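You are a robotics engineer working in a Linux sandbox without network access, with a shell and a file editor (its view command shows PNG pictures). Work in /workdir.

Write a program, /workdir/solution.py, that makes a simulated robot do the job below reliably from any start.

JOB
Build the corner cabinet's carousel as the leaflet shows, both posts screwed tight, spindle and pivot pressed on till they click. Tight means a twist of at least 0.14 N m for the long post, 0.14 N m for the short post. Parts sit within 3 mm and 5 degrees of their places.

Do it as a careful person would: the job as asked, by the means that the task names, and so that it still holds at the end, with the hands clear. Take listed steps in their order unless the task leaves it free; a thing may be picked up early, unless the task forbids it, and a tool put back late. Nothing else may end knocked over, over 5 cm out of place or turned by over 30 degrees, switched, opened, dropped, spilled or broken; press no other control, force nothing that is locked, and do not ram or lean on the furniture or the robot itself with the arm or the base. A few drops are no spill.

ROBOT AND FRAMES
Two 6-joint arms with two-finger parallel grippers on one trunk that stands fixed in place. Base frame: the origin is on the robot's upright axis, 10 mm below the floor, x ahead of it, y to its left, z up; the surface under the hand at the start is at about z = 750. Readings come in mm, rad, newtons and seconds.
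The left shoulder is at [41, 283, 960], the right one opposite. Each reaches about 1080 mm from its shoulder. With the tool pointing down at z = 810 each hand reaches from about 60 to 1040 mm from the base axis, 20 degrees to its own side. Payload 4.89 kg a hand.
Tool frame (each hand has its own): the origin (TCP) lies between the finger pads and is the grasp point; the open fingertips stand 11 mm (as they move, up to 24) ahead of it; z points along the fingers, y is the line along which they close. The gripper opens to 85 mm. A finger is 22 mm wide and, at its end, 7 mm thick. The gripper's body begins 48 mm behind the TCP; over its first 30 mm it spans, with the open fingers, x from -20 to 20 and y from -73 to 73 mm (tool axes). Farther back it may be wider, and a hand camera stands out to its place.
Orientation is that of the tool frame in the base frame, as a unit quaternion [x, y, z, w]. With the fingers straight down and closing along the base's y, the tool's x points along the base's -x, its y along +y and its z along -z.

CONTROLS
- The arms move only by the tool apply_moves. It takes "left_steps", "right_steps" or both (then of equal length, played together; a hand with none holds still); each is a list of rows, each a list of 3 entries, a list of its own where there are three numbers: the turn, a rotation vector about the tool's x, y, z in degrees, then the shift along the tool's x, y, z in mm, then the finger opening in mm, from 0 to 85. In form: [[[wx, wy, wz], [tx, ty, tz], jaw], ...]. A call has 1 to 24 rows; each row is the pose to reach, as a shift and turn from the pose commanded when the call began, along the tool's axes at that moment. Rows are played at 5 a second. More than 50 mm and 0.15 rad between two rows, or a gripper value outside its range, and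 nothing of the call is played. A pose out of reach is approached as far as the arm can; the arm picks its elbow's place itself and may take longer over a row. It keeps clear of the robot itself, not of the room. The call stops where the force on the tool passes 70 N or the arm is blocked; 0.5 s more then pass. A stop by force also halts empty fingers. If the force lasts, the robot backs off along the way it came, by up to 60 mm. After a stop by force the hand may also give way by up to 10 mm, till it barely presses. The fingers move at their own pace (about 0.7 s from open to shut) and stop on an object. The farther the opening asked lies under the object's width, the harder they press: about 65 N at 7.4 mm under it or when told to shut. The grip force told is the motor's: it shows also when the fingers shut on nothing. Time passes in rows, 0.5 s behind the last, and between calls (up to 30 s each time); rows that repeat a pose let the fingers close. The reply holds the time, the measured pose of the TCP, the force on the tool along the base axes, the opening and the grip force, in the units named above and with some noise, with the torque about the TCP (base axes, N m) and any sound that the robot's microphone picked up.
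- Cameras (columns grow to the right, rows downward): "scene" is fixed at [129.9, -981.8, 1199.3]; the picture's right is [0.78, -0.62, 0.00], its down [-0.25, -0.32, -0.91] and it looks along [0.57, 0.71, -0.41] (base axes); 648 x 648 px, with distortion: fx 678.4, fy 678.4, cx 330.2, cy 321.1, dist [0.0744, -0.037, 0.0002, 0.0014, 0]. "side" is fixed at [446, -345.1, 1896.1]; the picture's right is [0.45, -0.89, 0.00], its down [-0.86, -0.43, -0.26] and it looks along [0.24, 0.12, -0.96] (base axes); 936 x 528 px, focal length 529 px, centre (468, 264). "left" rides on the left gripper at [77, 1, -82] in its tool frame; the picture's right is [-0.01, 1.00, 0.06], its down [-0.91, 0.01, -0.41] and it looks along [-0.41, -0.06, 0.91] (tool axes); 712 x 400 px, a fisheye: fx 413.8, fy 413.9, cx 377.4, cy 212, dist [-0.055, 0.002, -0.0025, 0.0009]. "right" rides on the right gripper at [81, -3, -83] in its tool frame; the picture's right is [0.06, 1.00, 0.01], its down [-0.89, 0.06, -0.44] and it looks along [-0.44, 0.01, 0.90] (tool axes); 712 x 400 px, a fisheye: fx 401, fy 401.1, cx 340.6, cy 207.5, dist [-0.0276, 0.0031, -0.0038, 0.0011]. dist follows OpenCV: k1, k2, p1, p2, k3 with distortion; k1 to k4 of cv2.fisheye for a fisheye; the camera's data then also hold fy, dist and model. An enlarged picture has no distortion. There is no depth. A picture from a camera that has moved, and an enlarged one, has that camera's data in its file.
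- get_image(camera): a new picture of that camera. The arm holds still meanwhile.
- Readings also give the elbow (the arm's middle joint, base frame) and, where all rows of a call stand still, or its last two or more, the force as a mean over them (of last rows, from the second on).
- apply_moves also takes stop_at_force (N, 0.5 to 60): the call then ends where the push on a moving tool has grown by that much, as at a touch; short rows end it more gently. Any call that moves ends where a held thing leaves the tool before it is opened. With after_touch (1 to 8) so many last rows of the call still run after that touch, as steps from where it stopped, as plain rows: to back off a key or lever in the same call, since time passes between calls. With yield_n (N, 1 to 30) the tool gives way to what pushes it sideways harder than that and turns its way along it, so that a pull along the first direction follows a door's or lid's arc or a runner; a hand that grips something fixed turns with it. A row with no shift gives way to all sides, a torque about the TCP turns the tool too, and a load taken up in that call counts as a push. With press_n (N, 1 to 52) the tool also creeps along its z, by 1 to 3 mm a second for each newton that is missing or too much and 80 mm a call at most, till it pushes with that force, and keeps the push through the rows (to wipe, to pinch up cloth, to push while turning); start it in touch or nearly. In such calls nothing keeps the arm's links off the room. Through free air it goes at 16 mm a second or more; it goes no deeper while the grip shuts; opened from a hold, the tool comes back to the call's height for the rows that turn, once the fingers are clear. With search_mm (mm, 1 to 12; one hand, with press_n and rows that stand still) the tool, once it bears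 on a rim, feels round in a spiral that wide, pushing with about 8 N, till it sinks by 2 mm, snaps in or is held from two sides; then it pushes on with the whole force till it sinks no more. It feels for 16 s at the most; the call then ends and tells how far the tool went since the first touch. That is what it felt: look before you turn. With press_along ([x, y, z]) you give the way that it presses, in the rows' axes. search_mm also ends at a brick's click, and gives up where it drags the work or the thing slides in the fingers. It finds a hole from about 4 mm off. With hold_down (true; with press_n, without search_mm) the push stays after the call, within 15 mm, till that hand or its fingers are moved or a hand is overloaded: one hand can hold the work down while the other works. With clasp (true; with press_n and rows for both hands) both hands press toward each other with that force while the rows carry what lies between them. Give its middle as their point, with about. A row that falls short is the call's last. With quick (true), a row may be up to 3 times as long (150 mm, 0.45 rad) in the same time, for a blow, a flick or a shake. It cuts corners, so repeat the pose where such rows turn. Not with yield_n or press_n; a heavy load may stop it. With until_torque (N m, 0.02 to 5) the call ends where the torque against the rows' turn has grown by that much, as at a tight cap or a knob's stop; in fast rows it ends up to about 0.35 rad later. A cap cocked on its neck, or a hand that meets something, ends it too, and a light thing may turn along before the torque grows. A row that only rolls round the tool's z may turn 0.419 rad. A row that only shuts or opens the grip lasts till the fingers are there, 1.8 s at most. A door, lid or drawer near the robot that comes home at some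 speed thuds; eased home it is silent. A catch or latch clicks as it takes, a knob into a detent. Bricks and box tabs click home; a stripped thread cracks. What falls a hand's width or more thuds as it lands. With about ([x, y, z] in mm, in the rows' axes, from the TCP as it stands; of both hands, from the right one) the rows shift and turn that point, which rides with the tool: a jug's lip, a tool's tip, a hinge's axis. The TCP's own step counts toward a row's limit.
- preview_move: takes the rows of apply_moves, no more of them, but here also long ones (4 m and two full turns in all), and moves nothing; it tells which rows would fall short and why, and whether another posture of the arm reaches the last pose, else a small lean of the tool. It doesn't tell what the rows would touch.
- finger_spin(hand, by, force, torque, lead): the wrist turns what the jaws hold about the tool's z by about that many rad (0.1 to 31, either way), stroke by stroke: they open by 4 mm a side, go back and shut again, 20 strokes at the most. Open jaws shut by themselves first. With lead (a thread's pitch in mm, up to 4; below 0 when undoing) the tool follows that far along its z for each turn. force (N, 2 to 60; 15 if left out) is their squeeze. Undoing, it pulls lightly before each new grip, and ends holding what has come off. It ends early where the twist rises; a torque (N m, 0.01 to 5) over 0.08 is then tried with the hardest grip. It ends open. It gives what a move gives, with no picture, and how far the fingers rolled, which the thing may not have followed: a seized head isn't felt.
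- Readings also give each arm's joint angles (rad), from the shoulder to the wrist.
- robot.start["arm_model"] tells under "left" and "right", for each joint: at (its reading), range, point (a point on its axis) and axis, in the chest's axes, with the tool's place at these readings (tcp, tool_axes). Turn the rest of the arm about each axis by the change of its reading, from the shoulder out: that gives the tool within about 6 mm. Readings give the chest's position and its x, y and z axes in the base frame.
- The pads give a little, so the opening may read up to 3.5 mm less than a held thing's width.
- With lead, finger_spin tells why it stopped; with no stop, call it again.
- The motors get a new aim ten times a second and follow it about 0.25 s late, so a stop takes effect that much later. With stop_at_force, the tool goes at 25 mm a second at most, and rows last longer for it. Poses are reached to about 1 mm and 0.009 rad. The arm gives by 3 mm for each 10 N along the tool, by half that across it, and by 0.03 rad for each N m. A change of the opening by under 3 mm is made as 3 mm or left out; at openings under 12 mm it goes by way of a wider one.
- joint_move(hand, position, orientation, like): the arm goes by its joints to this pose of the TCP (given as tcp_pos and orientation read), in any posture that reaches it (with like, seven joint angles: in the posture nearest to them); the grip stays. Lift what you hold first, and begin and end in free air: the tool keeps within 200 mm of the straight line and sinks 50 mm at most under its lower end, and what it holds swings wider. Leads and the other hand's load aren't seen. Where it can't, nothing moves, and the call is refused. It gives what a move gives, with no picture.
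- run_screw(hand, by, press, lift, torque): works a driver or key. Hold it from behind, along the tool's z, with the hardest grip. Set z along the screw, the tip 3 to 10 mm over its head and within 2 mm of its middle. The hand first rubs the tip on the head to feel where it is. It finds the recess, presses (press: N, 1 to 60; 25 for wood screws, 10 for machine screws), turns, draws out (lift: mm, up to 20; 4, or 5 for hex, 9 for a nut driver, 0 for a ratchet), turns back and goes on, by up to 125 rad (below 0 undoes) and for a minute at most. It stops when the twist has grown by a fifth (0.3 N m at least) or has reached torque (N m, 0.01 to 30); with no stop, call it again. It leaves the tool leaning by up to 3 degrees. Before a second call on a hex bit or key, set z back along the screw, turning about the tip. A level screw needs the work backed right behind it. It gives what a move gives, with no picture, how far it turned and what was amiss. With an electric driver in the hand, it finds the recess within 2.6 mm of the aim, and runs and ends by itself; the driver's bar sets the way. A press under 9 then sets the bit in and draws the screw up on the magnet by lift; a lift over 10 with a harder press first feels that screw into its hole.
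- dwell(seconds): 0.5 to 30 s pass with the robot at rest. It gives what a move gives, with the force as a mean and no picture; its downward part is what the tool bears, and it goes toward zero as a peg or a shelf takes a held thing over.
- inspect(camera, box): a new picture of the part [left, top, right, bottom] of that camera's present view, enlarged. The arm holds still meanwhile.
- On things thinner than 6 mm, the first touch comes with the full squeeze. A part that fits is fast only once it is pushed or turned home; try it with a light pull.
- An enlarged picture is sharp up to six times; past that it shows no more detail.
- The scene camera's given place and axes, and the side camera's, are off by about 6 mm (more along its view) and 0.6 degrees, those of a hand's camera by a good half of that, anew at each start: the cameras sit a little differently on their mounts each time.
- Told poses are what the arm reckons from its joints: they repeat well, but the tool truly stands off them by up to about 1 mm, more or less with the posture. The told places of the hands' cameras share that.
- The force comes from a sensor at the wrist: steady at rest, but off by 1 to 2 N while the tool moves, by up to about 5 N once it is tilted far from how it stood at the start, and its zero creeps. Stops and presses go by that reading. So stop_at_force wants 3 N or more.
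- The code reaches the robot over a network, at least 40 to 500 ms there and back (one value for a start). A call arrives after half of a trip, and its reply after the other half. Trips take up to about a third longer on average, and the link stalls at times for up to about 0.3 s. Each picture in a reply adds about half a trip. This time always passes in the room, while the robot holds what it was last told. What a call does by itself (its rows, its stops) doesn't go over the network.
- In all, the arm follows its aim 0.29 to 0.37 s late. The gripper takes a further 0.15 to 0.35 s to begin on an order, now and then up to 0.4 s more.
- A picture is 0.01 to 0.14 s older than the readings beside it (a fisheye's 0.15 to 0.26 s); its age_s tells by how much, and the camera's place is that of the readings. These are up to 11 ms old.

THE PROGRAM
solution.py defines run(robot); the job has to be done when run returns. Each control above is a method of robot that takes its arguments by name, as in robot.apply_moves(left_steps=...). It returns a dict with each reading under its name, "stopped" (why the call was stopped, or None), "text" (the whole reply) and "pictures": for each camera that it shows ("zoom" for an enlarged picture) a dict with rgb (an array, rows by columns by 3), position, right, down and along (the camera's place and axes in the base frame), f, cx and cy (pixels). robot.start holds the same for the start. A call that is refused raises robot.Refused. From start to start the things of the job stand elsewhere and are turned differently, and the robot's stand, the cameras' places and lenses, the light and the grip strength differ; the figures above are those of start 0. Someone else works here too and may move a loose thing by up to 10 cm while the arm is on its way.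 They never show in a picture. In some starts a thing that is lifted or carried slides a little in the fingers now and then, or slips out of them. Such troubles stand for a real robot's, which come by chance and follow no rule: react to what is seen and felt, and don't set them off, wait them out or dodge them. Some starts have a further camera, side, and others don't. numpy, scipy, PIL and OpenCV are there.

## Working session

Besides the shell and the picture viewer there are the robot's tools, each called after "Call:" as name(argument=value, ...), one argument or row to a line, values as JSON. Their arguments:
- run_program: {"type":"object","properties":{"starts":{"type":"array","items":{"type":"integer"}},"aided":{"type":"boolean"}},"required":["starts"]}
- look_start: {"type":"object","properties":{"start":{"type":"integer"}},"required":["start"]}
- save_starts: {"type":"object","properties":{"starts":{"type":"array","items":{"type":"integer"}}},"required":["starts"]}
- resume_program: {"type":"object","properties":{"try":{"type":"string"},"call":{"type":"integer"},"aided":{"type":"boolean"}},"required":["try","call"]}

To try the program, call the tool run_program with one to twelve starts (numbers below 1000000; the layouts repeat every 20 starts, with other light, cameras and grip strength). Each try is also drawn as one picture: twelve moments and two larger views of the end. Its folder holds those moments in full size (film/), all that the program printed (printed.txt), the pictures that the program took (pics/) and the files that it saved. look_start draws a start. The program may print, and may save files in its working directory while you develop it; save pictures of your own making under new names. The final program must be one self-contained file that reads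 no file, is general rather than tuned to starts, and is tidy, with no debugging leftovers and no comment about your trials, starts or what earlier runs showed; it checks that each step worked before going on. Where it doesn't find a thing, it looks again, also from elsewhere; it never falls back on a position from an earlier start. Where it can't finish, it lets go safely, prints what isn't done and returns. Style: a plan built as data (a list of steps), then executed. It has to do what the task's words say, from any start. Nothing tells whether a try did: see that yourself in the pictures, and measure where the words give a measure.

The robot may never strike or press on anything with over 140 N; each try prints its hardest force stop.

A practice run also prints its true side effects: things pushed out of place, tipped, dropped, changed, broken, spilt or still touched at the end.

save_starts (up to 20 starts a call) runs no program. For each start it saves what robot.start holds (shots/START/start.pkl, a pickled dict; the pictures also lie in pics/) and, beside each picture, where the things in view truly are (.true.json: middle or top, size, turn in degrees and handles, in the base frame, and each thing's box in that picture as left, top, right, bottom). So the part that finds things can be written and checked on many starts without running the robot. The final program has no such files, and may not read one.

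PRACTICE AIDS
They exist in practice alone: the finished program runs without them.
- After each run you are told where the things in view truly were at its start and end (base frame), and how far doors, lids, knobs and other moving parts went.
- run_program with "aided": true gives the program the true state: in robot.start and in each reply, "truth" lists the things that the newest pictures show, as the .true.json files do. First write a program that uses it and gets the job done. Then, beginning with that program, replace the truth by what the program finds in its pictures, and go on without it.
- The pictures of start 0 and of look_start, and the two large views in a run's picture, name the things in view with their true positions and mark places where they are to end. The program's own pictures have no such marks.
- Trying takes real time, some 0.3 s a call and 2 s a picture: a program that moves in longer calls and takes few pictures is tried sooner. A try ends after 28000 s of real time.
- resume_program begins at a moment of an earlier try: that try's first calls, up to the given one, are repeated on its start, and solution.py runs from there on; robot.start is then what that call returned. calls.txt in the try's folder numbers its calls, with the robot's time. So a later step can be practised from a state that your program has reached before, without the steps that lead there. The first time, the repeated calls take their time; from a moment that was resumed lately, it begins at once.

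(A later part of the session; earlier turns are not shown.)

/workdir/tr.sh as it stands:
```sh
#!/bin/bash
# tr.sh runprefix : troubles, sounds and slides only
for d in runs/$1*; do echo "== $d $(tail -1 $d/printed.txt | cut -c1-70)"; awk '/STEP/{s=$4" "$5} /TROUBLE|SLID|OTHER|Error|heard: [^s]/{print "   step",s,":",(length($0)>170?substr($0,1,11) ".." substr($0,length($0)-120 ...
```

Call:
run_program(
  starts=[1,5,12,14,0,3,11,18],
  aided=true,
)

```text
start 1: the program ran to its end; ended at 1627 s after 664 calls; force stops 0; side effects: none; picture: runs/015_start1/film.png
truly, at the start (base frame, mm): carousel base middle [578.0, -119.0, 755.0], turned -56.0 degrees; thrust bearing middle [794.0, 214.0, 759.0], turned -138.0 degrees; carousel shelf middle [531.0, 187.0, 752.0], turned 85.0 degrees; shelf divider middle [854.0, 55.0, 762.0], turned -172.0 degrees; shelf divider middle [849.0, 92.0, 762.0], turned -172.0 degrees; shelf divider middle [843.0, 129.0, 762.0], turned -172.0 degrees; shelf divider middle [838.0, 166.0, 762.0], turned -172.0 degrees; lock ring middle [886.0, 219.0, 760.0], turned -110.0 degrees; spacer sleeve middle [717.0, 198.0, 781.0], turned -104.0 degrees; thrust bearing middle [898.0, -301.0, 759.0], turned 179.0 degrees; carousel shelf middle [645.0, -399.0, 752.0], turned -62.0 degrees; shelf divider middle [900.0, -126.0, 762.0], turned -170.0 degrees; shelf divider middle [907.0, -163.0, 762.0], turned -170.0 degrees; shelf divider middle [914.0, -200.0, 762.0], turned -170.0 degrees; shelf divider middle [920.0, -236.0, 762.0], turned -170.0 degrees; lock ring middle [982.0, -290.0, 760.0], turned -3.0 degrees
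truly, at the end (base frame, mm): carousel base middle [579.0, -118.0, 755.0], turned -57.0 degrees; thrust bearing middle [579.0, -118.0, 768.0], turned -75.0 degrees; carousel shelf middle [578.0, -119.0, 793.0], turned 125.0 degrees; shelf divider middle [646.0, -74.0, 962.0], turned -146.0 degrees; shelf divider middle [535.0, -52.0, 962.0], turned 124.0 degrees; shelf divider middle [644.0, -73.0, 803.0], turned 35.0 degrees; shelf divider middle [533.0, -54.0, 803.0], turned 125.0 degrees; lock ring middle [579.0, -119.0, 978.0], turned -136.0 degrees; spacer sleeve middle [578.0, -119.0, 873.0], turned -130.0 degrees; thrust bearing middle [578.0, -119.0, 928.0], turned -162.0 degrees; carousel shelf middle [579.0, -119.0, 952.0], turned -56.0 degrees; shelf divider middle [624.0, -185.0, 962.0], turned 124.0 degrees; shelf divider middle [513.0, -163.0, 962.0], turned -146.0 degrees; shelf divider middle [624.0, -185.0, 803.0], turned -55.0 degrees; shelf divider middle [513.0, -164.0, 803.0], turned -145.0 degrees; lock ring middle [579.0, -118.0, 818.0], turned 1.0 degrees
The carousel is built.

start 5: the program ran to its end; ended at 1634 s after 662 calls; force stops 1, the hardest at 70 N; side effects: none; picture: runs/015_start5/film.png
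truly, at the start (base frame, mm): carousel base middle [565.0, 27.0, 757.0], turned 162.0 degrees; thrust bearing middle [781.0, 296.0, 761.0], turned -65.0 degrees; carousel shelf middle [561.0, 324.0, 754.0], turned -74.0 degrees; shelf divider middle [851.0, 139.0, 765.0], turned -172.0 degrees; shelf divider middle [846.0, 176.0, 765.0], turned -172.0 degrees; shelf divider middle [841.0, 214.0, 765.0], turned -172.0 degrees; shelf divider middle [836.0, 251.0, 765.0], turned -172.0 degrees; lock ring middle [857.0, 326.0, 762.0], turned 106.0 degrees; spacer sleeve middle [771.0, 426.0, 788.0], turned 23.0 degrees; thrust bearing middle [890.0, -223.0, 761.0], turned 61.0 degrees; carousel shelf middle [622.0, -289.0, 754.0], turned -77.0 degrees; shelf divider middle [866.0, -54.0, 765.0], turned -162.0 degrees; shelf divider middle [878.0, -90.0, 765.0], turned -162.0 degrees; shelf divider middle [890.0, -126.0, 765.0], turned -162.0 degrees; shelf divider middle [902.0, -161.0, 765.0], turned -162.0 degrees; lock ring middle [958.0, -227.0, 762.0], turned -53.0 degrees
truly, at the end (base frame, mm): carousel base middle [565.0, 27.0, 757.0], turned 153.0 degrees; thrust bearing middle [565.0, 26.0, 771.0], turned -100.0 degrees; carousel shelf middle [564.0, 27.0, 796.0], turned -110.0 degrees; shelf divider middle [489.0, 52.0, 966.0], turned 162.0 degrees; shelf divider middle [589.0, 103.0, 966.0], turned 72.0 degrees; shelf divider middle [489.0, 54.0, 806.0], turned 160.0 degrees; shelf divider middle [591.0, 102.0, 806.0], turned 70.0 degrees; lock ring middle [565.0, 26.0, 982.0], turned 58.0 degrees; spacer sleeve middle [565.0, 26.0, 877.0], turned -12.0 degrees; thrust bearing middle [564.0, 27.0, 931.0], turned 92.0 degrees; carousel shelf middle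 [564.0, 27.0, 956.0], turned -18.0 degrees; shelf divider middle [539.0, -49.0, 966.0], turned -108.0 degrees; shelf divider middle [640.0, 3.0, 966.0], turned 162.0 degrees; shelf divider middle [537.0, -48.0, 806.0], turned -110.0 degrees; shelf divider middle [639.0, 0.0, 806.0], turned -20.0 degrees; lock ring middle [564.0, 27.0, 821.0], turned -74.0 degrees
The carousel is built.

start 12: the program ran to its end; ended at 1820 s after 807 calls; force stops 0; side effects: none; picture: runs/015_start12/film.png
truly, at the start (base frame, mm): carousel base middle [538.0, -29.0, 766.0], turned -122.0 degrees; thrust bearing middle [736.0, 311.0, 769.0], turned 6.0 degrees; carousel shelf middle [472.0, 260.0, 763.0], turned -93.0 degrees; shelf divider middle [805.0, 131.0, 773.0], turned -169.0 degrees; shelf divider middle [798.0, 166.0, 773.0], turned -169.0 degrees; shelf divider middle [791.0, 201.0, 773.0], turned -169.0 degrees; shelf divider middle [784.0, 236.0, 773.0], turned -169.0 degrees; lock ring middle [808.0, 315.0, 770.0], turned -159.0 degrees; spacer sleeve middle [693.0, 216.0, 791.0], turned 8.0 degrees; thrust bearing middle [868.0, -273.0, 769.0], turned 79.0 degrees; carousel shelf middle [594.0, -377.0, 763.0], turned -76.0 degrees; shelf divider middle [819.0, -92.0, 773.0], turned -152.0 degrees; shelf divider middle [836.0, -124.0, 773.0], turned -152.0 degrees; shelf divider middle [852.0, -156.0, 773.0], turned -152.0 degrees; shelf divider middle [869.0, -187.0, 773.0], turned -152.0 degrees; lock ring middle [934.0, -233.0, 770.0], turned 98.0 degrees
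truly, at the end (base frame, mm): carousel base middle [535.0, -29.0, 766.0], turned -140.0 degrees; thrust bearing middle [535.0, -29.0, 779.0], turned -28.0 degrees; carousel shelf middle [535.0, -29.0, 802.0], turned -124.0 degrees; shelf divider middle [472.0, 12.0, 963.0], turned 147.0 degrees; shelf divider middle [576.0, 36.0, 963.0], turned -122.0 degrees; shelf divider middle [473.0, 13.0, 812.0], turned 146.0 degrees; shelf divider middle [578.0, 34.0, 812.0], turned 57.0 degrees; lock ring middle [535.0, -29.0, 827.0], turned -164.0 degrees; spacer sleeve middle [536.0, -29.0, 879.0], turned -11.0 degrees; thrust bearing middle [535.0, -29.0, 931.0], turned 106.0 degrees; carousel shelf middle [535.0, -28.0, 954.0], turned -33.0 degrees; shelf divider middle [599.0, -71.0, 812.0], turned -34.0 degrees; shelf divider middle [493.0, -93.0, 812.0], turned -124.0 degrees; shelf divider middle [599.0, -69.0, 963.0], turned 147.0 degrees; shelf divider middle [494.0, -93.0, 963.0], turned -123.0 degrees; lock ring middle [535.0, -29.0, 978.0], turned 125.0 degrees
Stopped, as the spindle doesn't go in. Not fitted: spindle, pivot.

start 14: the program ran to its end; ended at 1606 s after 666 calls; force stops 0; side effects: none; picture: runs/015_start14/film.png
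truly, at the start (base frame, mm): carousel base middle [522.0, 6.0, 765.0], turned -145.0 degrees; thrust bearing middle [693.0, 349.0, 769.0], turned -167.0 degrees; carousel shelf middle [450.0, 302.0, 762.0], turned -60.0 degrees; shelf divider middle [792.0, 164.0, 774.0], turned -166.0 degrees; shelf divider middle [783.0, 203.0, 774.0], turned -166.0 degrees; shelf divider middle [774.0, 242.0, 774.0], turned -166.0 degrees; shelf divider middle [764.0, 280.0, 774.0], turned -166.0 degrees; lock ring middle [789.0, 386.0, 770.0], turned 101.0 degrees; spacer sleeve middle [678.0, 457.0, 798.0], turned -12.0 degrees; thrust bearing middle [850.0, -173.0, 769.0], turned 150.0 degrees; carousel shelf middle [628.0, -318.0, 762.0], turned -74.0 degrees; shelf divider middle [845.0, -3.0, 774.0], turned -167.0 degrees; shelf divider middle [854.0, -41.0, 774.0], turned -167.0 degrees; shelf divider middle [863.0, -80.0, 774.0], turned -167.0 degrees; shelf divider middle [872.0, -119.0, 774.0], turned -167.0 degrees; lock ring middle [936.0, -174.0, 770.0], turned -74.0 degrees
truly, at the end (base frame, mm): carousel base middle [523.0, 6.0, 765.0], turned -146.0 degrees; thrust bearing middle [523.0, 5.0, 780.0], turned 168.0 degrees; carousel shelf middle [523.0, 6.0, 806.0], turned -145.0 degrees; shelf divider middle [592.0, 54.0, 986.0], turned -145.0 degrees; shelf divider middle [474.0, 76.0, 986.0], turned 125.0 degrees; shelf divider middle [592.0, 54.0, 816.0], turned 35.0 degrees; shelf divider middle [475.0, 74.0, 816.0], turned 125.0 degrees; lock ring middle [523.0, 6.0, 833.0], turned 45.0 degrees; spacer sleeve middle [523.0, 6.0, 892.0], turned -52.0 degrees; thrust bearing middle [523.0, 6.0, 949.0], turned 170.0 degrees; carousel shelf middle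 [522.0, 6.0, 975.0], turned -55.0 degrees; shelf divider middle [570.0, -63.0, 986.0], turned 125.0 degrees; shelf divider middle [453.0, -42.0, 986.0], turned -145.0 degrees; shelf divider middle [572.0, -64.0, 816.0], turned -55.0 degrees; shelf divider middle [453.0, -44.0, 816.0], turned -145.0 degrees; lock ring middle [523.0, 6.0, 1002.0], turned -84.0 degrees
The carousel is built.

start 0: the program ran to its end; ended at 1607 s after 657 calls; force stops 0; side effects: none; picture: runs/015_start0/film.png
truly, at the start (base frame, mm): carousel base middle [647.0, -164.0, 771.0], turned 101.0 degrees; thrust bearing middle [809.0, 144.0, 775.0], turned 42.0 degrees; carousel shelf middle [611.0, 96.0, 769.0], turned -79.0 degrees; shelf divider middle [825.0, -18.0, 779.0], turned 171.0 degrees; shelf divider middle [831.0, 16.0, 779.0], turned 171.0 degrees; shelf divider middle [836.0, 51.0, 779.0], turned 171.0 degrees; shelf divider middle [841.0, 86.0, 779.0], turned 171.0 degrees; lock ring middle [878.0, 135.0, 776.0], turned 173.0 degrees; spacer sleeve middle [831.0, 262.0, 800.0], turned 54.0 degrees; thrust bearing middle [839.0, -430.0, 775.0], turned 7.0 degrees; carousel shelf middle [626.0, -502.0, 769.0], turned -17.0 degrees; shelf divider middle [851.0, -251.0, 779.0], turned -168.0 degrees; shelf divider middle [858.0, -285.0, 779.0], turned -168.0 degrees; shelf divider middle [866.0, -320.0, 779.0], turned -168.0 degrees; shelf divider middle [873.0, -355.0, 779.0], turned -168.0 degrees; lock ring middle [909.0, -399.0, 776.0], turned 111.0 degrees
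truly, at the end (base frame, mm): carousel base middle [648.0, -164.0, 771.0], turned 101.0 degrees; thrust bearing middle [649.0, -165.0, 784.0], turned 23.0 degrees; carousel shelf middle [648.0, -165.0, 808.0], turned -79.0 degrees; shelf divider middle [662.0, -238.0, 968.0], turned 100.0 degrees; shelf divider middle [635.0, -89.0, 968.0], turned 100.0 degrees; shelf divider middle [722.0, -150.0, 817.0], turned 12.0 degrees; shelf divider middle [634.0, -90.0, 817.0], turned 101.0 degrees; lock ring middle [648.0, -164.0, 983.0], turned 154.0 degrees; spacer sleeve middle [648.0, -164.0, 884.0], turned 20.0 degrees; thrust bearing middle [649.0, -165.0, 935.0], turned 32.0 degrees; carousel shelf middle [649.0, -164.0, 958.0], turned 100.0 degrees; shelf divider middle [574.0, -180.0, 817.0], turned -169.0 degrees; shelf divider middle [663.0, -240.0, 817.0], turned -79.0 degrees; shelf divider middle [722.0, -151.0, 968.0], turned -170.0 degrees; shelf divider middle [574.0, -178.0, 968.0], turned -170.0 degrees; lock ring middle [648.0, -165.0, 832.0], turned -162.0 degrees
The carousel is built.

start 3: the program ran to its end; ended at 1248 s after 526 calls; force stops 0; side effects: the hand isn't clear of carousel divider1; picture: runs/015_start3/film.png
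truly, at the start (base frame, mm): carousel base middle [616.0, -167.0, 760.0], turned -56.0 degrees; thrust bearing middle [737.0, 173.0, 764.0], turned -80.0 degrees; carousel shelf middle [482.0, 159.0, 757.0], turned -94.0 degrees; shelf divider middle [773.0, -14.0, 768.0], turned 177.0 degrees; shelf divider middle [775.0, 23.0, 768.0], turned 177.0 degrees; shelf divider middle [777.0, 60.0, 768.0], turned 177.0 degrees; shelf divider middle [779.0, 97.0, 768.0], turned 177.0 degrees; lock ring middle [812.0, 146.0, 765.0], turned -47.0 degrees; spacer sleeve middle [750.0, 278.0, 790.0], turned 0.0 degrees; thrust bearing middle [879.0, -384.0, 764.0], turned 10.0 degrees; carousel shelf middle [619.0, -529.0, 757.0], turned -50.0 degrees; shelf divider middle [822.0, -231.0, 768.0], turned -149.0 degrees; shelf divider middle [841.0, -263.0, 768.0], turned -149.0 degrees; shelf divider middle [860.0, -294.0, 768.0], turned -149.0 degrees; shelf divider middle [879.0, -326.0, 768.0], turned -149.0 degrees; lock ring middle [947.0, -382.0, 765.0], turned -93.0 degrees
truly, at the end (base frame, mm): carousel base middle [616.0, -166.0, 760.0], turned -64.0 degrees; thrust bearing middle [617.0, -165.0, 774.0], turned -111.0 degrees; carousel shelf middle [617.0, -166.0, 798.0], turned -59.0 degrees; shelf divider middle [773.0, -14.0, 768.0], turned 177.0 degrees; shelf divider middle [573.0, -102.0, 965.0], turned 124.0 degrees; shelf divider middle [684.0, -126.0, 808.0], turned 31.0 degrees; shelf divider middle [577.0, -99.0, 808.0], turned 121.0 degrees; lock ring middle [812.0, 146.0, 765.0], turned -47.0 degrees; spacer sleeve middle [616.0, -165.0, 877.0], turned -44.0 degrees; thrust bearing middle [616.0, -165.0, 931.0], turned 42.0 degrees; carousel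 shelf middle [616.0, -166.0, 955.0], turned -56.0 degrees; shelf divider middle [549.0, -207.0, 808.0], turned -149.0 degrees; shelf divider middle [658.0, -235.0, 808.0], turned -59.0 degrees; shelf divider middle [682.0, -122.0, 965.0], turned -146.0 degrees; shelf divider middle [879.0, -326.0, 768.0], turned -149.0 degrees; lock ring middle [616.0, -165.0, 823.0], turned -76.0 degrees
Stopped, as no clear way for the right arm. Not fitted: divider, divider, lock ring, spindle, pivot.

start 11: the program ran to its end; ended at 1633 s after 631 calls; force stops 0; side effects: none; picture: runs/015_start11/film.png
truly, at the start (base frame, mm): carousel base middle [597.0, -20.0, 760.0], turned 75.0 degrees; thrust bearing middle [734.0, 307.0, 764.0], turned -81.0 degrees; carousel shelf middle [530.0, 294.0, 757.0], turned -76.0 degrees; shelf divider middle [831.0, 143.0, 767.0], turned -164.0 degrees; shelf divider middle [821.0, 178.0, 767.0], turned -164.0 degrees; shelf divider middle [811.0, 212.0, 767.0], turned -164.0 degrees; shelf divider middle [801.0, 246.0, 767.0], turned -164.0 degrees; lock ring middle [804.0, 326.0, 765.0], turned 104.0 degrees; spacer sleeve middle [718.0, 402.0, 789.0], turned 41.0 degrees; thrust bearing middle [884.0, -269.0, 764.0], turned 15.0 degrees; carousel shelf middle [706.0, -450.0, 757.0], turned -57.0 degrees; shelf divider middle [877.0, -85.0, 767.0], turned -164.0 degrees; shelf divider middle [888.0, -119.0, 767.0], turned -164.0 degrees; shelf divider middle [898.0, -153.0, 767.0], turned -164.0 degrees; shelf divider middle [908.0, -187.0, 767.0], turned -164.0 degrees; lock ring middle [954.0, -225.0, 765.0], turned -114.0 degrees
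truly, at the end (base frame, mm): carousel base middle [599.0, -21.0, 760.0], turned 63.0 degrees; thrust bearing middle [599.0, -21.0, 773.0], turned -111.0 degrees; carousel shelf middle [600.0, -22.0, 796.0], turned 164.0 degrees; shelf divider middle [527.0, -1.0, 958.0], turned 165.0 degrees; shelf divider middle [619.0, 52.0, 958.0], turned 75.0 degrees; shelf divider middle [528.0, -1.0, 806.0], turned 164.0 degrees; shelf divider middle [621.0, 51.0, 806.0], turned 74.0 degrees; lock ring middle [599.0, -21.0, 821.0], turned 43.0 degrees; spacer sleeve middle [599.0, -21.0, 873.0], turned -5.0 degrees; thrust bearing middle [599.0, -22.0, 925.0], turned 44.0 degrees; carousel shelf middle [599.0, -21.0, 948.0], turned -15.0 degrees; shelf divider middle [579.0, -94.0, 958.0], turned -105.0 degrees; shelf divider middle [672.0, -41.0, 958.0], turned 165.0 degrees; shelf divider middle [673.0, -43.0, 806.0], turned -16.0 degrees; shelf divider middle [579.0, -94.0, 806.0], turned -107.0 degrees; lock ring middle [599.0, -21.0, 973.0], turned -84.0 degrees
The carousel is built.

start 18: the program ran to its end; ended at 1719 s after 670 calls; force stops 0; side effects: none; picture: runs/015_start18/film.png
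truly, at the start (base frame, mm): carousel base middle [444.0, 61.0, 768.0], turned -70.0 degrees; thrust bearing middle [641.0, 386.0, 772.0], turned 98.0 degrees; carousel shelf middle [396.0, 348.0, 765.0], turned -101.0 degrees; shelf divider middle [687.0, 187.0, 776.0], turned -180.0 degrees; shelf divider middle [687.0, 224.0, 776.0], turned -180.0 degrees; shelf divider middle [687.0, 260.0, 776.0], turned -180.0 degrees; shelf divider middle [686.0, 297.0, 776.0], turned -180.0 degrees; lock ring middle [730.0, 367.0, 773.0], turned 11.0 degrees; spacer sleeve middle [647.0, 474.0, 798.0], turned -7.0 degrees; thrust bearing middle [758.0, -184.0, 772.0], turned 129.0 degrees; carousel shelf middle [529.0, -249.0, 765.0], turned -78.0 degrees; shelf divider middle [777.0, -7.0, 776.0], turned -170.0 degrees; shelf divider middle [783.0, -43.0, 776.0], turned -170.0 degrees; shelf divider middle [789.0, -79.0, 776.0], turned -170.0 degrees; shelf divider middle [795.0, -116.0, 776.0], turned -170.0 degrees; lock ring middle [847.0, -163.0, 773.0], turned 131.0 degrees
truly, at the end (base frame, mm): carousel base middle [444.0, 59.0, 768.0], turned -80.0 degrees; thrust bearing middle [445.0, 59.0, 782.0], turned 59.0 degrees; carousel shelf middle [445.0, 59.0, 806.0], turned 111.0 degrees; shelf divider middle [517.0, 88.0, 971.0], turned -158.0 degrees; shelf divider middle [416.0, 132.0, 971.0], turned 111.0 degrees; shelf divider middle [518.0, 87.0, 815.0], turned 21.0 degrees; shelf divider middle [417.0, 133.0, 815.0], turned 111.0 degrees; lock ring middle [444.0, 59.0, 831.0], turned -29.0 degrees; spacer sleeve middle [444.0, 60.0, 885.0], turned -62.0 degrees; thrust bearing middle [445.0, 59.0, 938.0], turned 150.0 degrees; carousel shelf middle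 [444.0, 59.0, 962.0], turned 21.0 degrees; shelf divider middle [473.0, -14.0, 971.0], turned -69.0 degrees; shelf divider middle [371.0, 31.0, 971.0], turned -159.0 degrees; shelf divider middle [473.0, -14.0, 815.0], turned -69.0 degrees; shelf divider middle [373.0, 32.0, 815.0], turned -159.0 degrees; lock ring middle [445.0, 59.0, 987.0], turned -178.0 degrees
The carousel is built.
```

```bash
cd /workdir; ./tr.sh 015
```

```text
== runs/015_start0 The carousel is built.
   step 18 pivot : [617 1525] TROUBLE the pivot is not where it was
== runs/015_start1 The carousel is built.
   step 4 divider : [230 576] HELD divider [0.46, 0.33] d [0. 0. 0.] r [0. 0. 0.] err [-1.3  1.2  0.6] yaw 0.4 tilt 0 SLID
   step 4 divider : [235 599] OTHER divider [0.86] d [ 1.6 -1.   0.6] r [-0.6 -0.2 -0.3] err [0.2 0.5 1.2] yaw 0.1 tilt 0 
== runs/015_start11 The carousel is built.
   step 3 divider : [191 511] HELD divider [0.72, 0.82] d [-0.1 -0.1 -8.5] r [ 0.1  0.  -0.3] err [-0.2  0.3  1.1] yaw -0.8 tilt 0 SLID
   step 18 pivot : [616 1595] HELD pivot [0.67, 0.88] d [ 0.3 -0.1 -3.1] r [-0.  -0.1 -0. ]  SLID
== runs/015_start12 Stopped, as the spindle doesn't go in. Not fitted: spindle, pivot.
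   step 17 spindle : [625 1501] TROUBLE the spindle doesn't go in
   step 17 spindle : [637 1528] OTHER spindle [0.7] d [-0.6 -0.5  0.2] r [-0.3  0.8  0. ]  
   step 17 spindle : [669 1577] TROUBLE the spindle doesn't go in
   step 17 spindle : [681 1604] OTHER spindle [0.72] d [-0.8 -0.2  0.2] r [-0.4  0.8 -0. ]  
   step 17 spindle : [713 1651] TROUBLE the spindle doesn't go in
   step 17 spindle : [725 1678] OTHER spindle [0.76] d [-0.6 -0.4 -0.3] r [-0.5  0.4  0. ]  
   step 17 spindle : [757 1726] TROUBLE the spindle doesn't go in
   step 17 spindle : [769 1753] OTHER spindle [0.78] d [-0.7 -0.2 -0.2] r [-0.4  0.4 -0. ]  
== runs/015_start14 The carousel is built.
== runs/015_start18 The carousel is built.
   step 18 pivot : [609 1587] TROUBLE the pivot is not where it was
   step 18 pivot : [618 1605] TROUBLE the pivot is not where it was
   step 18 pivot : [627 1623] TROUBLE the pivot is not where it was
== runs/015_start3 Stopped, as no clear way for the right arm. Not fitted: divider, divid
   step 10 bearing : [398 927] TROUBLE the bearing is not where it was
   step 14 divider : [522 1236] TROUBLE no clear way for the right arm
   step 14 divider : [522 1236] TROUBLE no clear way for the right arm
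   step 14 divider : [522 1236] TROUBLE no clear way for the right arm
   step 14 divider : [522 1236] TROUBLE no clear way for the right arm
   step 14 divider : [522 1236] TROUBLE no clear way for the right arm
   step 14 divider : [526 1248] TROUBLE no clear way for the right arm
   step 14 divider : [526 1248] TROUBLE no clear way for the right arm
== runs/015_start5 The carousel is built.
   step 2 shelf : [171 439] HELD shelf [0.36, 0.86] d [-0.6  0.6 -7.3] r [-0.2  0.3  0.1] err [ 1.1 -0.3 -0.1] yaw 0.2 tilt 0 SLID
   step 18 pivot : [620 1545] TROUBLE the pivot is not where it was
```

```bash
cd /workdir && wc -l src/*.py && cat src/a_shapes.py
```

```text
  309 src/a_shapes.py
  254 src/b_vision.py
  216 src/c_arm.py
  180 src/d_bench.py
  198 src/e_survey.py
  149 src/f_grasps.py
  447 src/g_steps.py
 1753 total
"""Build the corner cabinet's carousel.

The hand cameras are calibrated on a shelf, every part is found by fitting its
shape to the edges in their pictures, and the leaflet's steps (PLAN, at the end)
are then carried out and checked one by one.  Lengths are in mm, angles in
degrees and forces in N unless a name says otherwise.
"""
import contextlib
import copy
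import functools
import itertools
import re
import time
from dataclasses import dataclass, replace

import cv2
import numpy as np
from scipy.optimize import least_squares
from scipy.spatial.distance import cdist
from scipy.spatial.transform import Rotation

UP = np.array([0.0, 0.0, 1.0])


class Trouble(Exception):
    """A step did not work; it may work when tried again."""


class Missing(Trouble):
    """A part is not where it was thought to be."""

    def __init__(self, part):
        super().__init__(f"the {part.kind} is not where it was")
        self.part = part


# ---------------------------------------------------------------- geometry

def rotation(vector):
    """Matrix of a rotation vector given in degrees."""
    return cv2.Rodrigues(np.radians(np.asarray(vector, float)))[0]


def rotation_vector(matrix):
    return np.degrees(Rotation.from_matrix(matrix).as_rotvec())


def yawed(angle):
    return rotation(UP * angle)


def heading(vector):
    return float(np.degrees(np.arctan2(vector[1], vector[0])))


def wrap(angle, period=360.0):
    return (angle + period / 2) % period - period / 2


def length(vectors):
    return np.linalg.norm(vectors, axis=-1)


def unit(vectors):
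    return vectors / np.maximum(length(vectors), 1e-9)[..., None]


def level_grid(reach, step):
    """Level offsets on a square grid round zero."""
    line = step * np.arange(-round(reach / step), round(reach / step) + 1)
    x, y = np.meshgrid(line, line)
    return np.c_[x.ravel(), y.ravel(), np.zeros(x.size)]


def spaced(low, high, step):
    """Even steps from low to high, none longer than step."""
    return np.linspace(low, high, int(np.ceil(abs(high - low) / step)) + 1)


@dataclass(eq=False)
class Pose:
    """A place, and axes as the columns of rot."""
    pos: np.ndarray
    rot: np.ndarray

    def shifted(self, shift):
        return replace(self, pos=self.pos + shift)

    def turned(self, turn, about):
        spin = rotation(turn)
        return replace(self, pos=about + spin @ (self.pos - about), rot=spin @ self.rot)

    def bent(self, hinges, turns):
        """Turned about each of the hinges, which are pairs of axis and point."""
        pose = self
        for (axis, point), turn in zip(hinges, turns):
            pose = pose.turned(axis * turn, point)
        return pose

    def carried(self, source, target):
        """Where it gets to by riding on a frame that moves from source to target."""
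        spin = target.rot @ source.rot.T
        return replace(self, pos=target.pos + spin @ (self.pos - source.pos), rot=spin @ self.rot)

    def put(self, other):
        self.pos, self.rot = other.pos, other.rot


ORIGIN = Pose(np.zeros(3), np.eye(3))


# ------------------------------------------------------------------ shapes

def circle_edge(radius, z):
    """Rows of point and tangent along a level circle."""
    angle = np.linspace(0, 2 * np.pi, int(np.clip(radius * 3.2, 24, 128)), endpoint=False) + 0.02
    cos, sin = np.cos(angle), np.sin(angle)
    return np.c_[radius * cos, radius * sin, np.full_like(cos, z), -sin, cos, 0 * cos]


def circles(*rings):
    return [circle_edge(radius, z) for radius, z in rings]


def line_edge(start, end):
    """Rows of point and tangent along a straight edge."""
    start, end = np.asarray(start, float), np.asarray(end, float)
    count = int(np.clip(length(end - start) / 2.5, 3, 36))
    share = (np.arange(count)[:, None] + 1) / (count + 1)
    return np.c_[start + share * (end - start), np.tile(unit(end - start), (count, 1))]


def prism_edges(corners, depth):
    """Edges of a polygon drawn out along the vector depth."""
    front = np.asarray(corners, float)
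    back = front + depth
    pairs = [*zip(front, back), *zip(front, np.roll(front, 1, 0)), *zip(back, np.roll(back, 1, 0))]
    return [line_edge(a, b) for a, b in pairs if length(a - b) > 1.5]


def plate_edges(x, y, z):
    return prism_edges([(-x, -y, 0), (x, -y, 0), (x, y, 0), (-x, y, 0)], (0, 0, z))


def box_skin(low, high):
    """Points all over a box."""
    points = np.stack(np.meshgrid(*(spaced(a, b, 8) for a, b in zip(low, high))), -1).reshape(-1, 3)
    return points[((points == low) | (points == high)).any(1)]


def tube_skin(inner, outer, low, high):
    """Points all over a tube, short of its bore."""
    rings = {(r, z) for r in spaced(inner, outer, 15)[1:] for z in (low, high)}
    rings |= {(outer, z) for z in spaced(low, high, 12)}
    return np.vstack([circle_edge(*ring)[::2, :3] for ring in sorted(rings)])


class Shape:
    """A solid at nominal size, z up from its foot.

    tubes are (inner radius, outer radius, z from, z to), boxes (corner, corner),
    edges the visible lines beyond the tubes' own, and patches points at which
    its colour shows from above.
    """

    def __init__(self, tubes=(), boxes=(), edges=(), colour=None, patches=(), period=None):
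        self.tubes = tubes
        self.boxes = [np.sort(np.asarray(box, float), axis=0) for box in boxes]
        self.colour = colour
        self.patches = np.asarray(patches, float)
        self.period = period  # turn about z after which it looks the same; None if round
        rims = {(r, z) for tube in tubes for r in tube[:2] for z in tube[2:] if r}
        self.edges = np.vstack([np.zeros((0, 6)), *edges, *circles(*sorted(rims))])
        self.skin = np.vstack([*(tube_skin(*tube) for tube in tubes), *(box_skin(*box) for box in self.boxes)])
        self.height = np.append(self.skin[:, 2], self.edges[:, 2]).max()
        self.marks = self.skin[np.linspace(0, len(self.skin) - 1, 83).astype(int)]  # a few points all over it
        self.radius = length(self.skin - UP * self.height / 2).max()

    def outline(self, eye):
        """Edges, and the flanks of the round walls as seen from eye."""
        rows = [self.edges]
        for _, radius, low, high in self.tubes:
            if high - low > 6 and length(eye[:2]) > 1.5 * radius:
                spread = np.degrees(np.arccos(radius / length(eye[:2])))
                for side in (-spread, spread):
                    foot = yawed(heading(eye) + side)[:, 0] * radius
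                    rows.append(line_edge(foot + UP * low, foot + UP * high))
        return np.vstack(rows)

    def hides(self, points, eye, skin=0.15):
        """Which of the points it hides from eye."""
        ray = eye - points + 1e-9
        hidden = np.zeros(len(points), bool)
        nearest = -(points[:, :2] * ray[:, :2]).sum(1) / (ray[:, :2] ** 2).sum(1)
        for inner, outer, low, high in self.tubes:
            span = (np.array([[low + skin], [high - skin]]) - points[:, 2]) / ray[:, 2]
            first, last = np.clip(np.sort(span, axis=0), 0, 1)
            stops = np.stack([first, last, np.clip(nearest, first, last)])
            radii = length(points[:, :2] + stops[..., None] * ray[:, :2])
            hidden |= (last > first) & (radii.min(0) < outer - skin) & (radii.max(0) > inner + skin)
        for low, high in self.boxes:
            span = np.sort([(low + skin - points) / ray, (high - skin - points) / ray], axis=0)
            hidden |= np.maximum(span[0].max(1), 0) < np.minimum(span[1].min(1), 1)
        return hidden

    def distance(self, points):
        """Distance of the points from the surface, below zero inside."""
        radius, z = length(points[..., :2]), points[..., 2]
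        gaps = [np.stack([np.maximum(radius - outer, (inner or -outer) - radius),
                          np.maximum(z - high, low - z)], -1) for inner, outer, low, high in self.tubes]
        gaps += [np.maximum(low - points, points - high) for low, high in self.boxes]
        return np.min([length(np.maximum(g, 0)) + np.minimum(g.max(-1), 0) for g in gaps], axis=0)


def round_patches(radius, z):
    return [yawed(angle)[:, 0] * radius + UP * z for angle in range(0, 360, 72)]


def shelf_shape(rim=True):
    """A round tray with four pairs of flared ribs at its hub and four at its rim."""
    edges, boxes = [], []
    profile = [(2.35, 3.2), (5.45, 3.2), (5.45, 30.3), (4.3, 30.3), (2.35, 24.2)]
    for quarter, start, side in itertools.product(range(4), (24, 126.8) if rim else (24,), (-1, 1)):
        turn = yawed(90 * quarter)
        edges += prism_edges([turn @ (start, side * y, z) for y, z in profile], turn @ (10, 0, 0))
        boxes.append((turn @ (start, side * 2.35, 3), turn @ (start + 10, side * 5.45, 27)))
    tubes = [(13.1, 24.4, 3.2, 40), (136.6, 139.6, 0, 35), (13.1, 136.6, 0, 3.2)]
    return Shape(tubes if rim else tubes[:1], boxes, edges, "pale", round_patches(70, 3), period=90)


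def divider_shape():
    half = [(55.2, 0), (55.2, 36), (42.1, 36), (34.9, 54)]
    corners = [(x, -2, z) for x, z in half] + [(-x, -2, z) for x, z in half[::-1]]
    return Shape([], [((-55.2, -2, 0), (55.2, 2, 36)), ((-38, -2, 35), (38, 2, 45)), ((-35, -2, 35), (35, 2, 54))],
                 prism_edges(corners, (0, 4, 0)), "teal",
                 [(x, 0, 52) for x in (-30, -15, 0, 15, 30)], period=180)


SHAPES = {
    "base": Shape([(0, 45, 18, 21), (0, 5, 32, 43.5)], [((-100, -100, 0), (100, 100, 18))],
                  plate_edges(100, 100, 18) + circles((4, 46)), "pale", round_patches(75, 18), period=90),
    "tray": Shape([], [((-75, -185, 0), (75, 185, 22))], plate_edges(75, 185, 22), "warm",
                  [(x, y, 22) for x in (-60, 60) for y in (-165, 0, 165)], period=180),
    "leaflet": Shape([], [((-148, -210, -60), (148, 210, 1))], plate_edges(148, 210, 1), period=180),
    "long post": Shape([(5, 12.5, 0, 18), (0, 12.5, 18, 168.5), (0, 5, 170, 183.5)], [], circles((11, 170), (4, 186)),
                       "steel", round_patches(8.5, 170)),
    "short post": Shape([(5, 12.5, 0, 18), (0, 12.5, 18, 64), (9.6, 12.5, 64, 84)], [], circles((8, 82.6)),
                        "steel", round_patches(10.5, 84)),
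    "bearing": Shape([(14.6, 25.7, 0, 10)], [], circles((13.1, 8.6)), "warm", round_patches(20, 10)),
    "lock ring": Shape([(14.6, 30.8, 0, 12)], [], circles((13.1, 10.6)), "dark", round_patches(23, 12)),
    "sleeve": Shape([(14.6, 16.9, 0, 100)], [], circles((13.1, 98.6)), "dark", round_patches(12, 98)),
    "spindle": Shape([(0, 7.8, 1.5, 16), (0, 11.5, 16, 40), (0, 6, 40, 50.5)], [], circles((6.3, 0), (4.5, 52)),
                     "dark", round_patches(7, 36)),
    "pivot": Shape([(6, 13, 0, 18), (0, 21, 18, 23)], [], [], "pale", round_patches(14, 23)),
    "shelf": shelf_shape(),
    "divider": divider_shape(),
}


@dataclass(eq=False)
class Part(Pose):
    """A shape at a place; pos is its foot, and so much of it is sunk out of sight."""
    kind: str
    shape: Shape
    scale: float = 1.0
    sunk: float = 0.0

    def world(self, points):
        return self.pos + self.scale * np.asarray(points, float) @ self.rot.T

    def local(self, points):
        return (points - self.pos) @ self.rot / self.scale

    def at(self, z):
        """The point on its axis at nominal height z."""
        return self.world(UP * z)

    @property
    def middle(self):
        return self.at(self.shape.height / 2)

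    @property
    def top(self):
        return self.at(self.shape.height)

    @property
    def radius(self):
        return self.scale * self.shape.radius

    @property
    def upright(self):
        return self.rot[2, 2] > 0.9

    @property
    def marks(self):
        """A few points all over what is not sunk."""
        return self.world(self.shape.marks[self.shape.marks[:, 2] >= self.sunk]) + UP

    def moved(self, shift=(0, 0, 0), turn=(0, 0, 0)):
        """A copy, turned about its middle and shifted."""
        return self.turned(turn, self.middle).shifted(shift)

    def distance(self, points):
        return self.scale * self.shape.distance(self.local(points))

    def hides(self, points, eye):
        if not len(points) or length(np.cross(unit(points - eye), self.middle - eye)).min() > self.radius:
            return np.zeros(len(points), bool)
        return self.shape.hides(self.local(points), self.local(eye))
```

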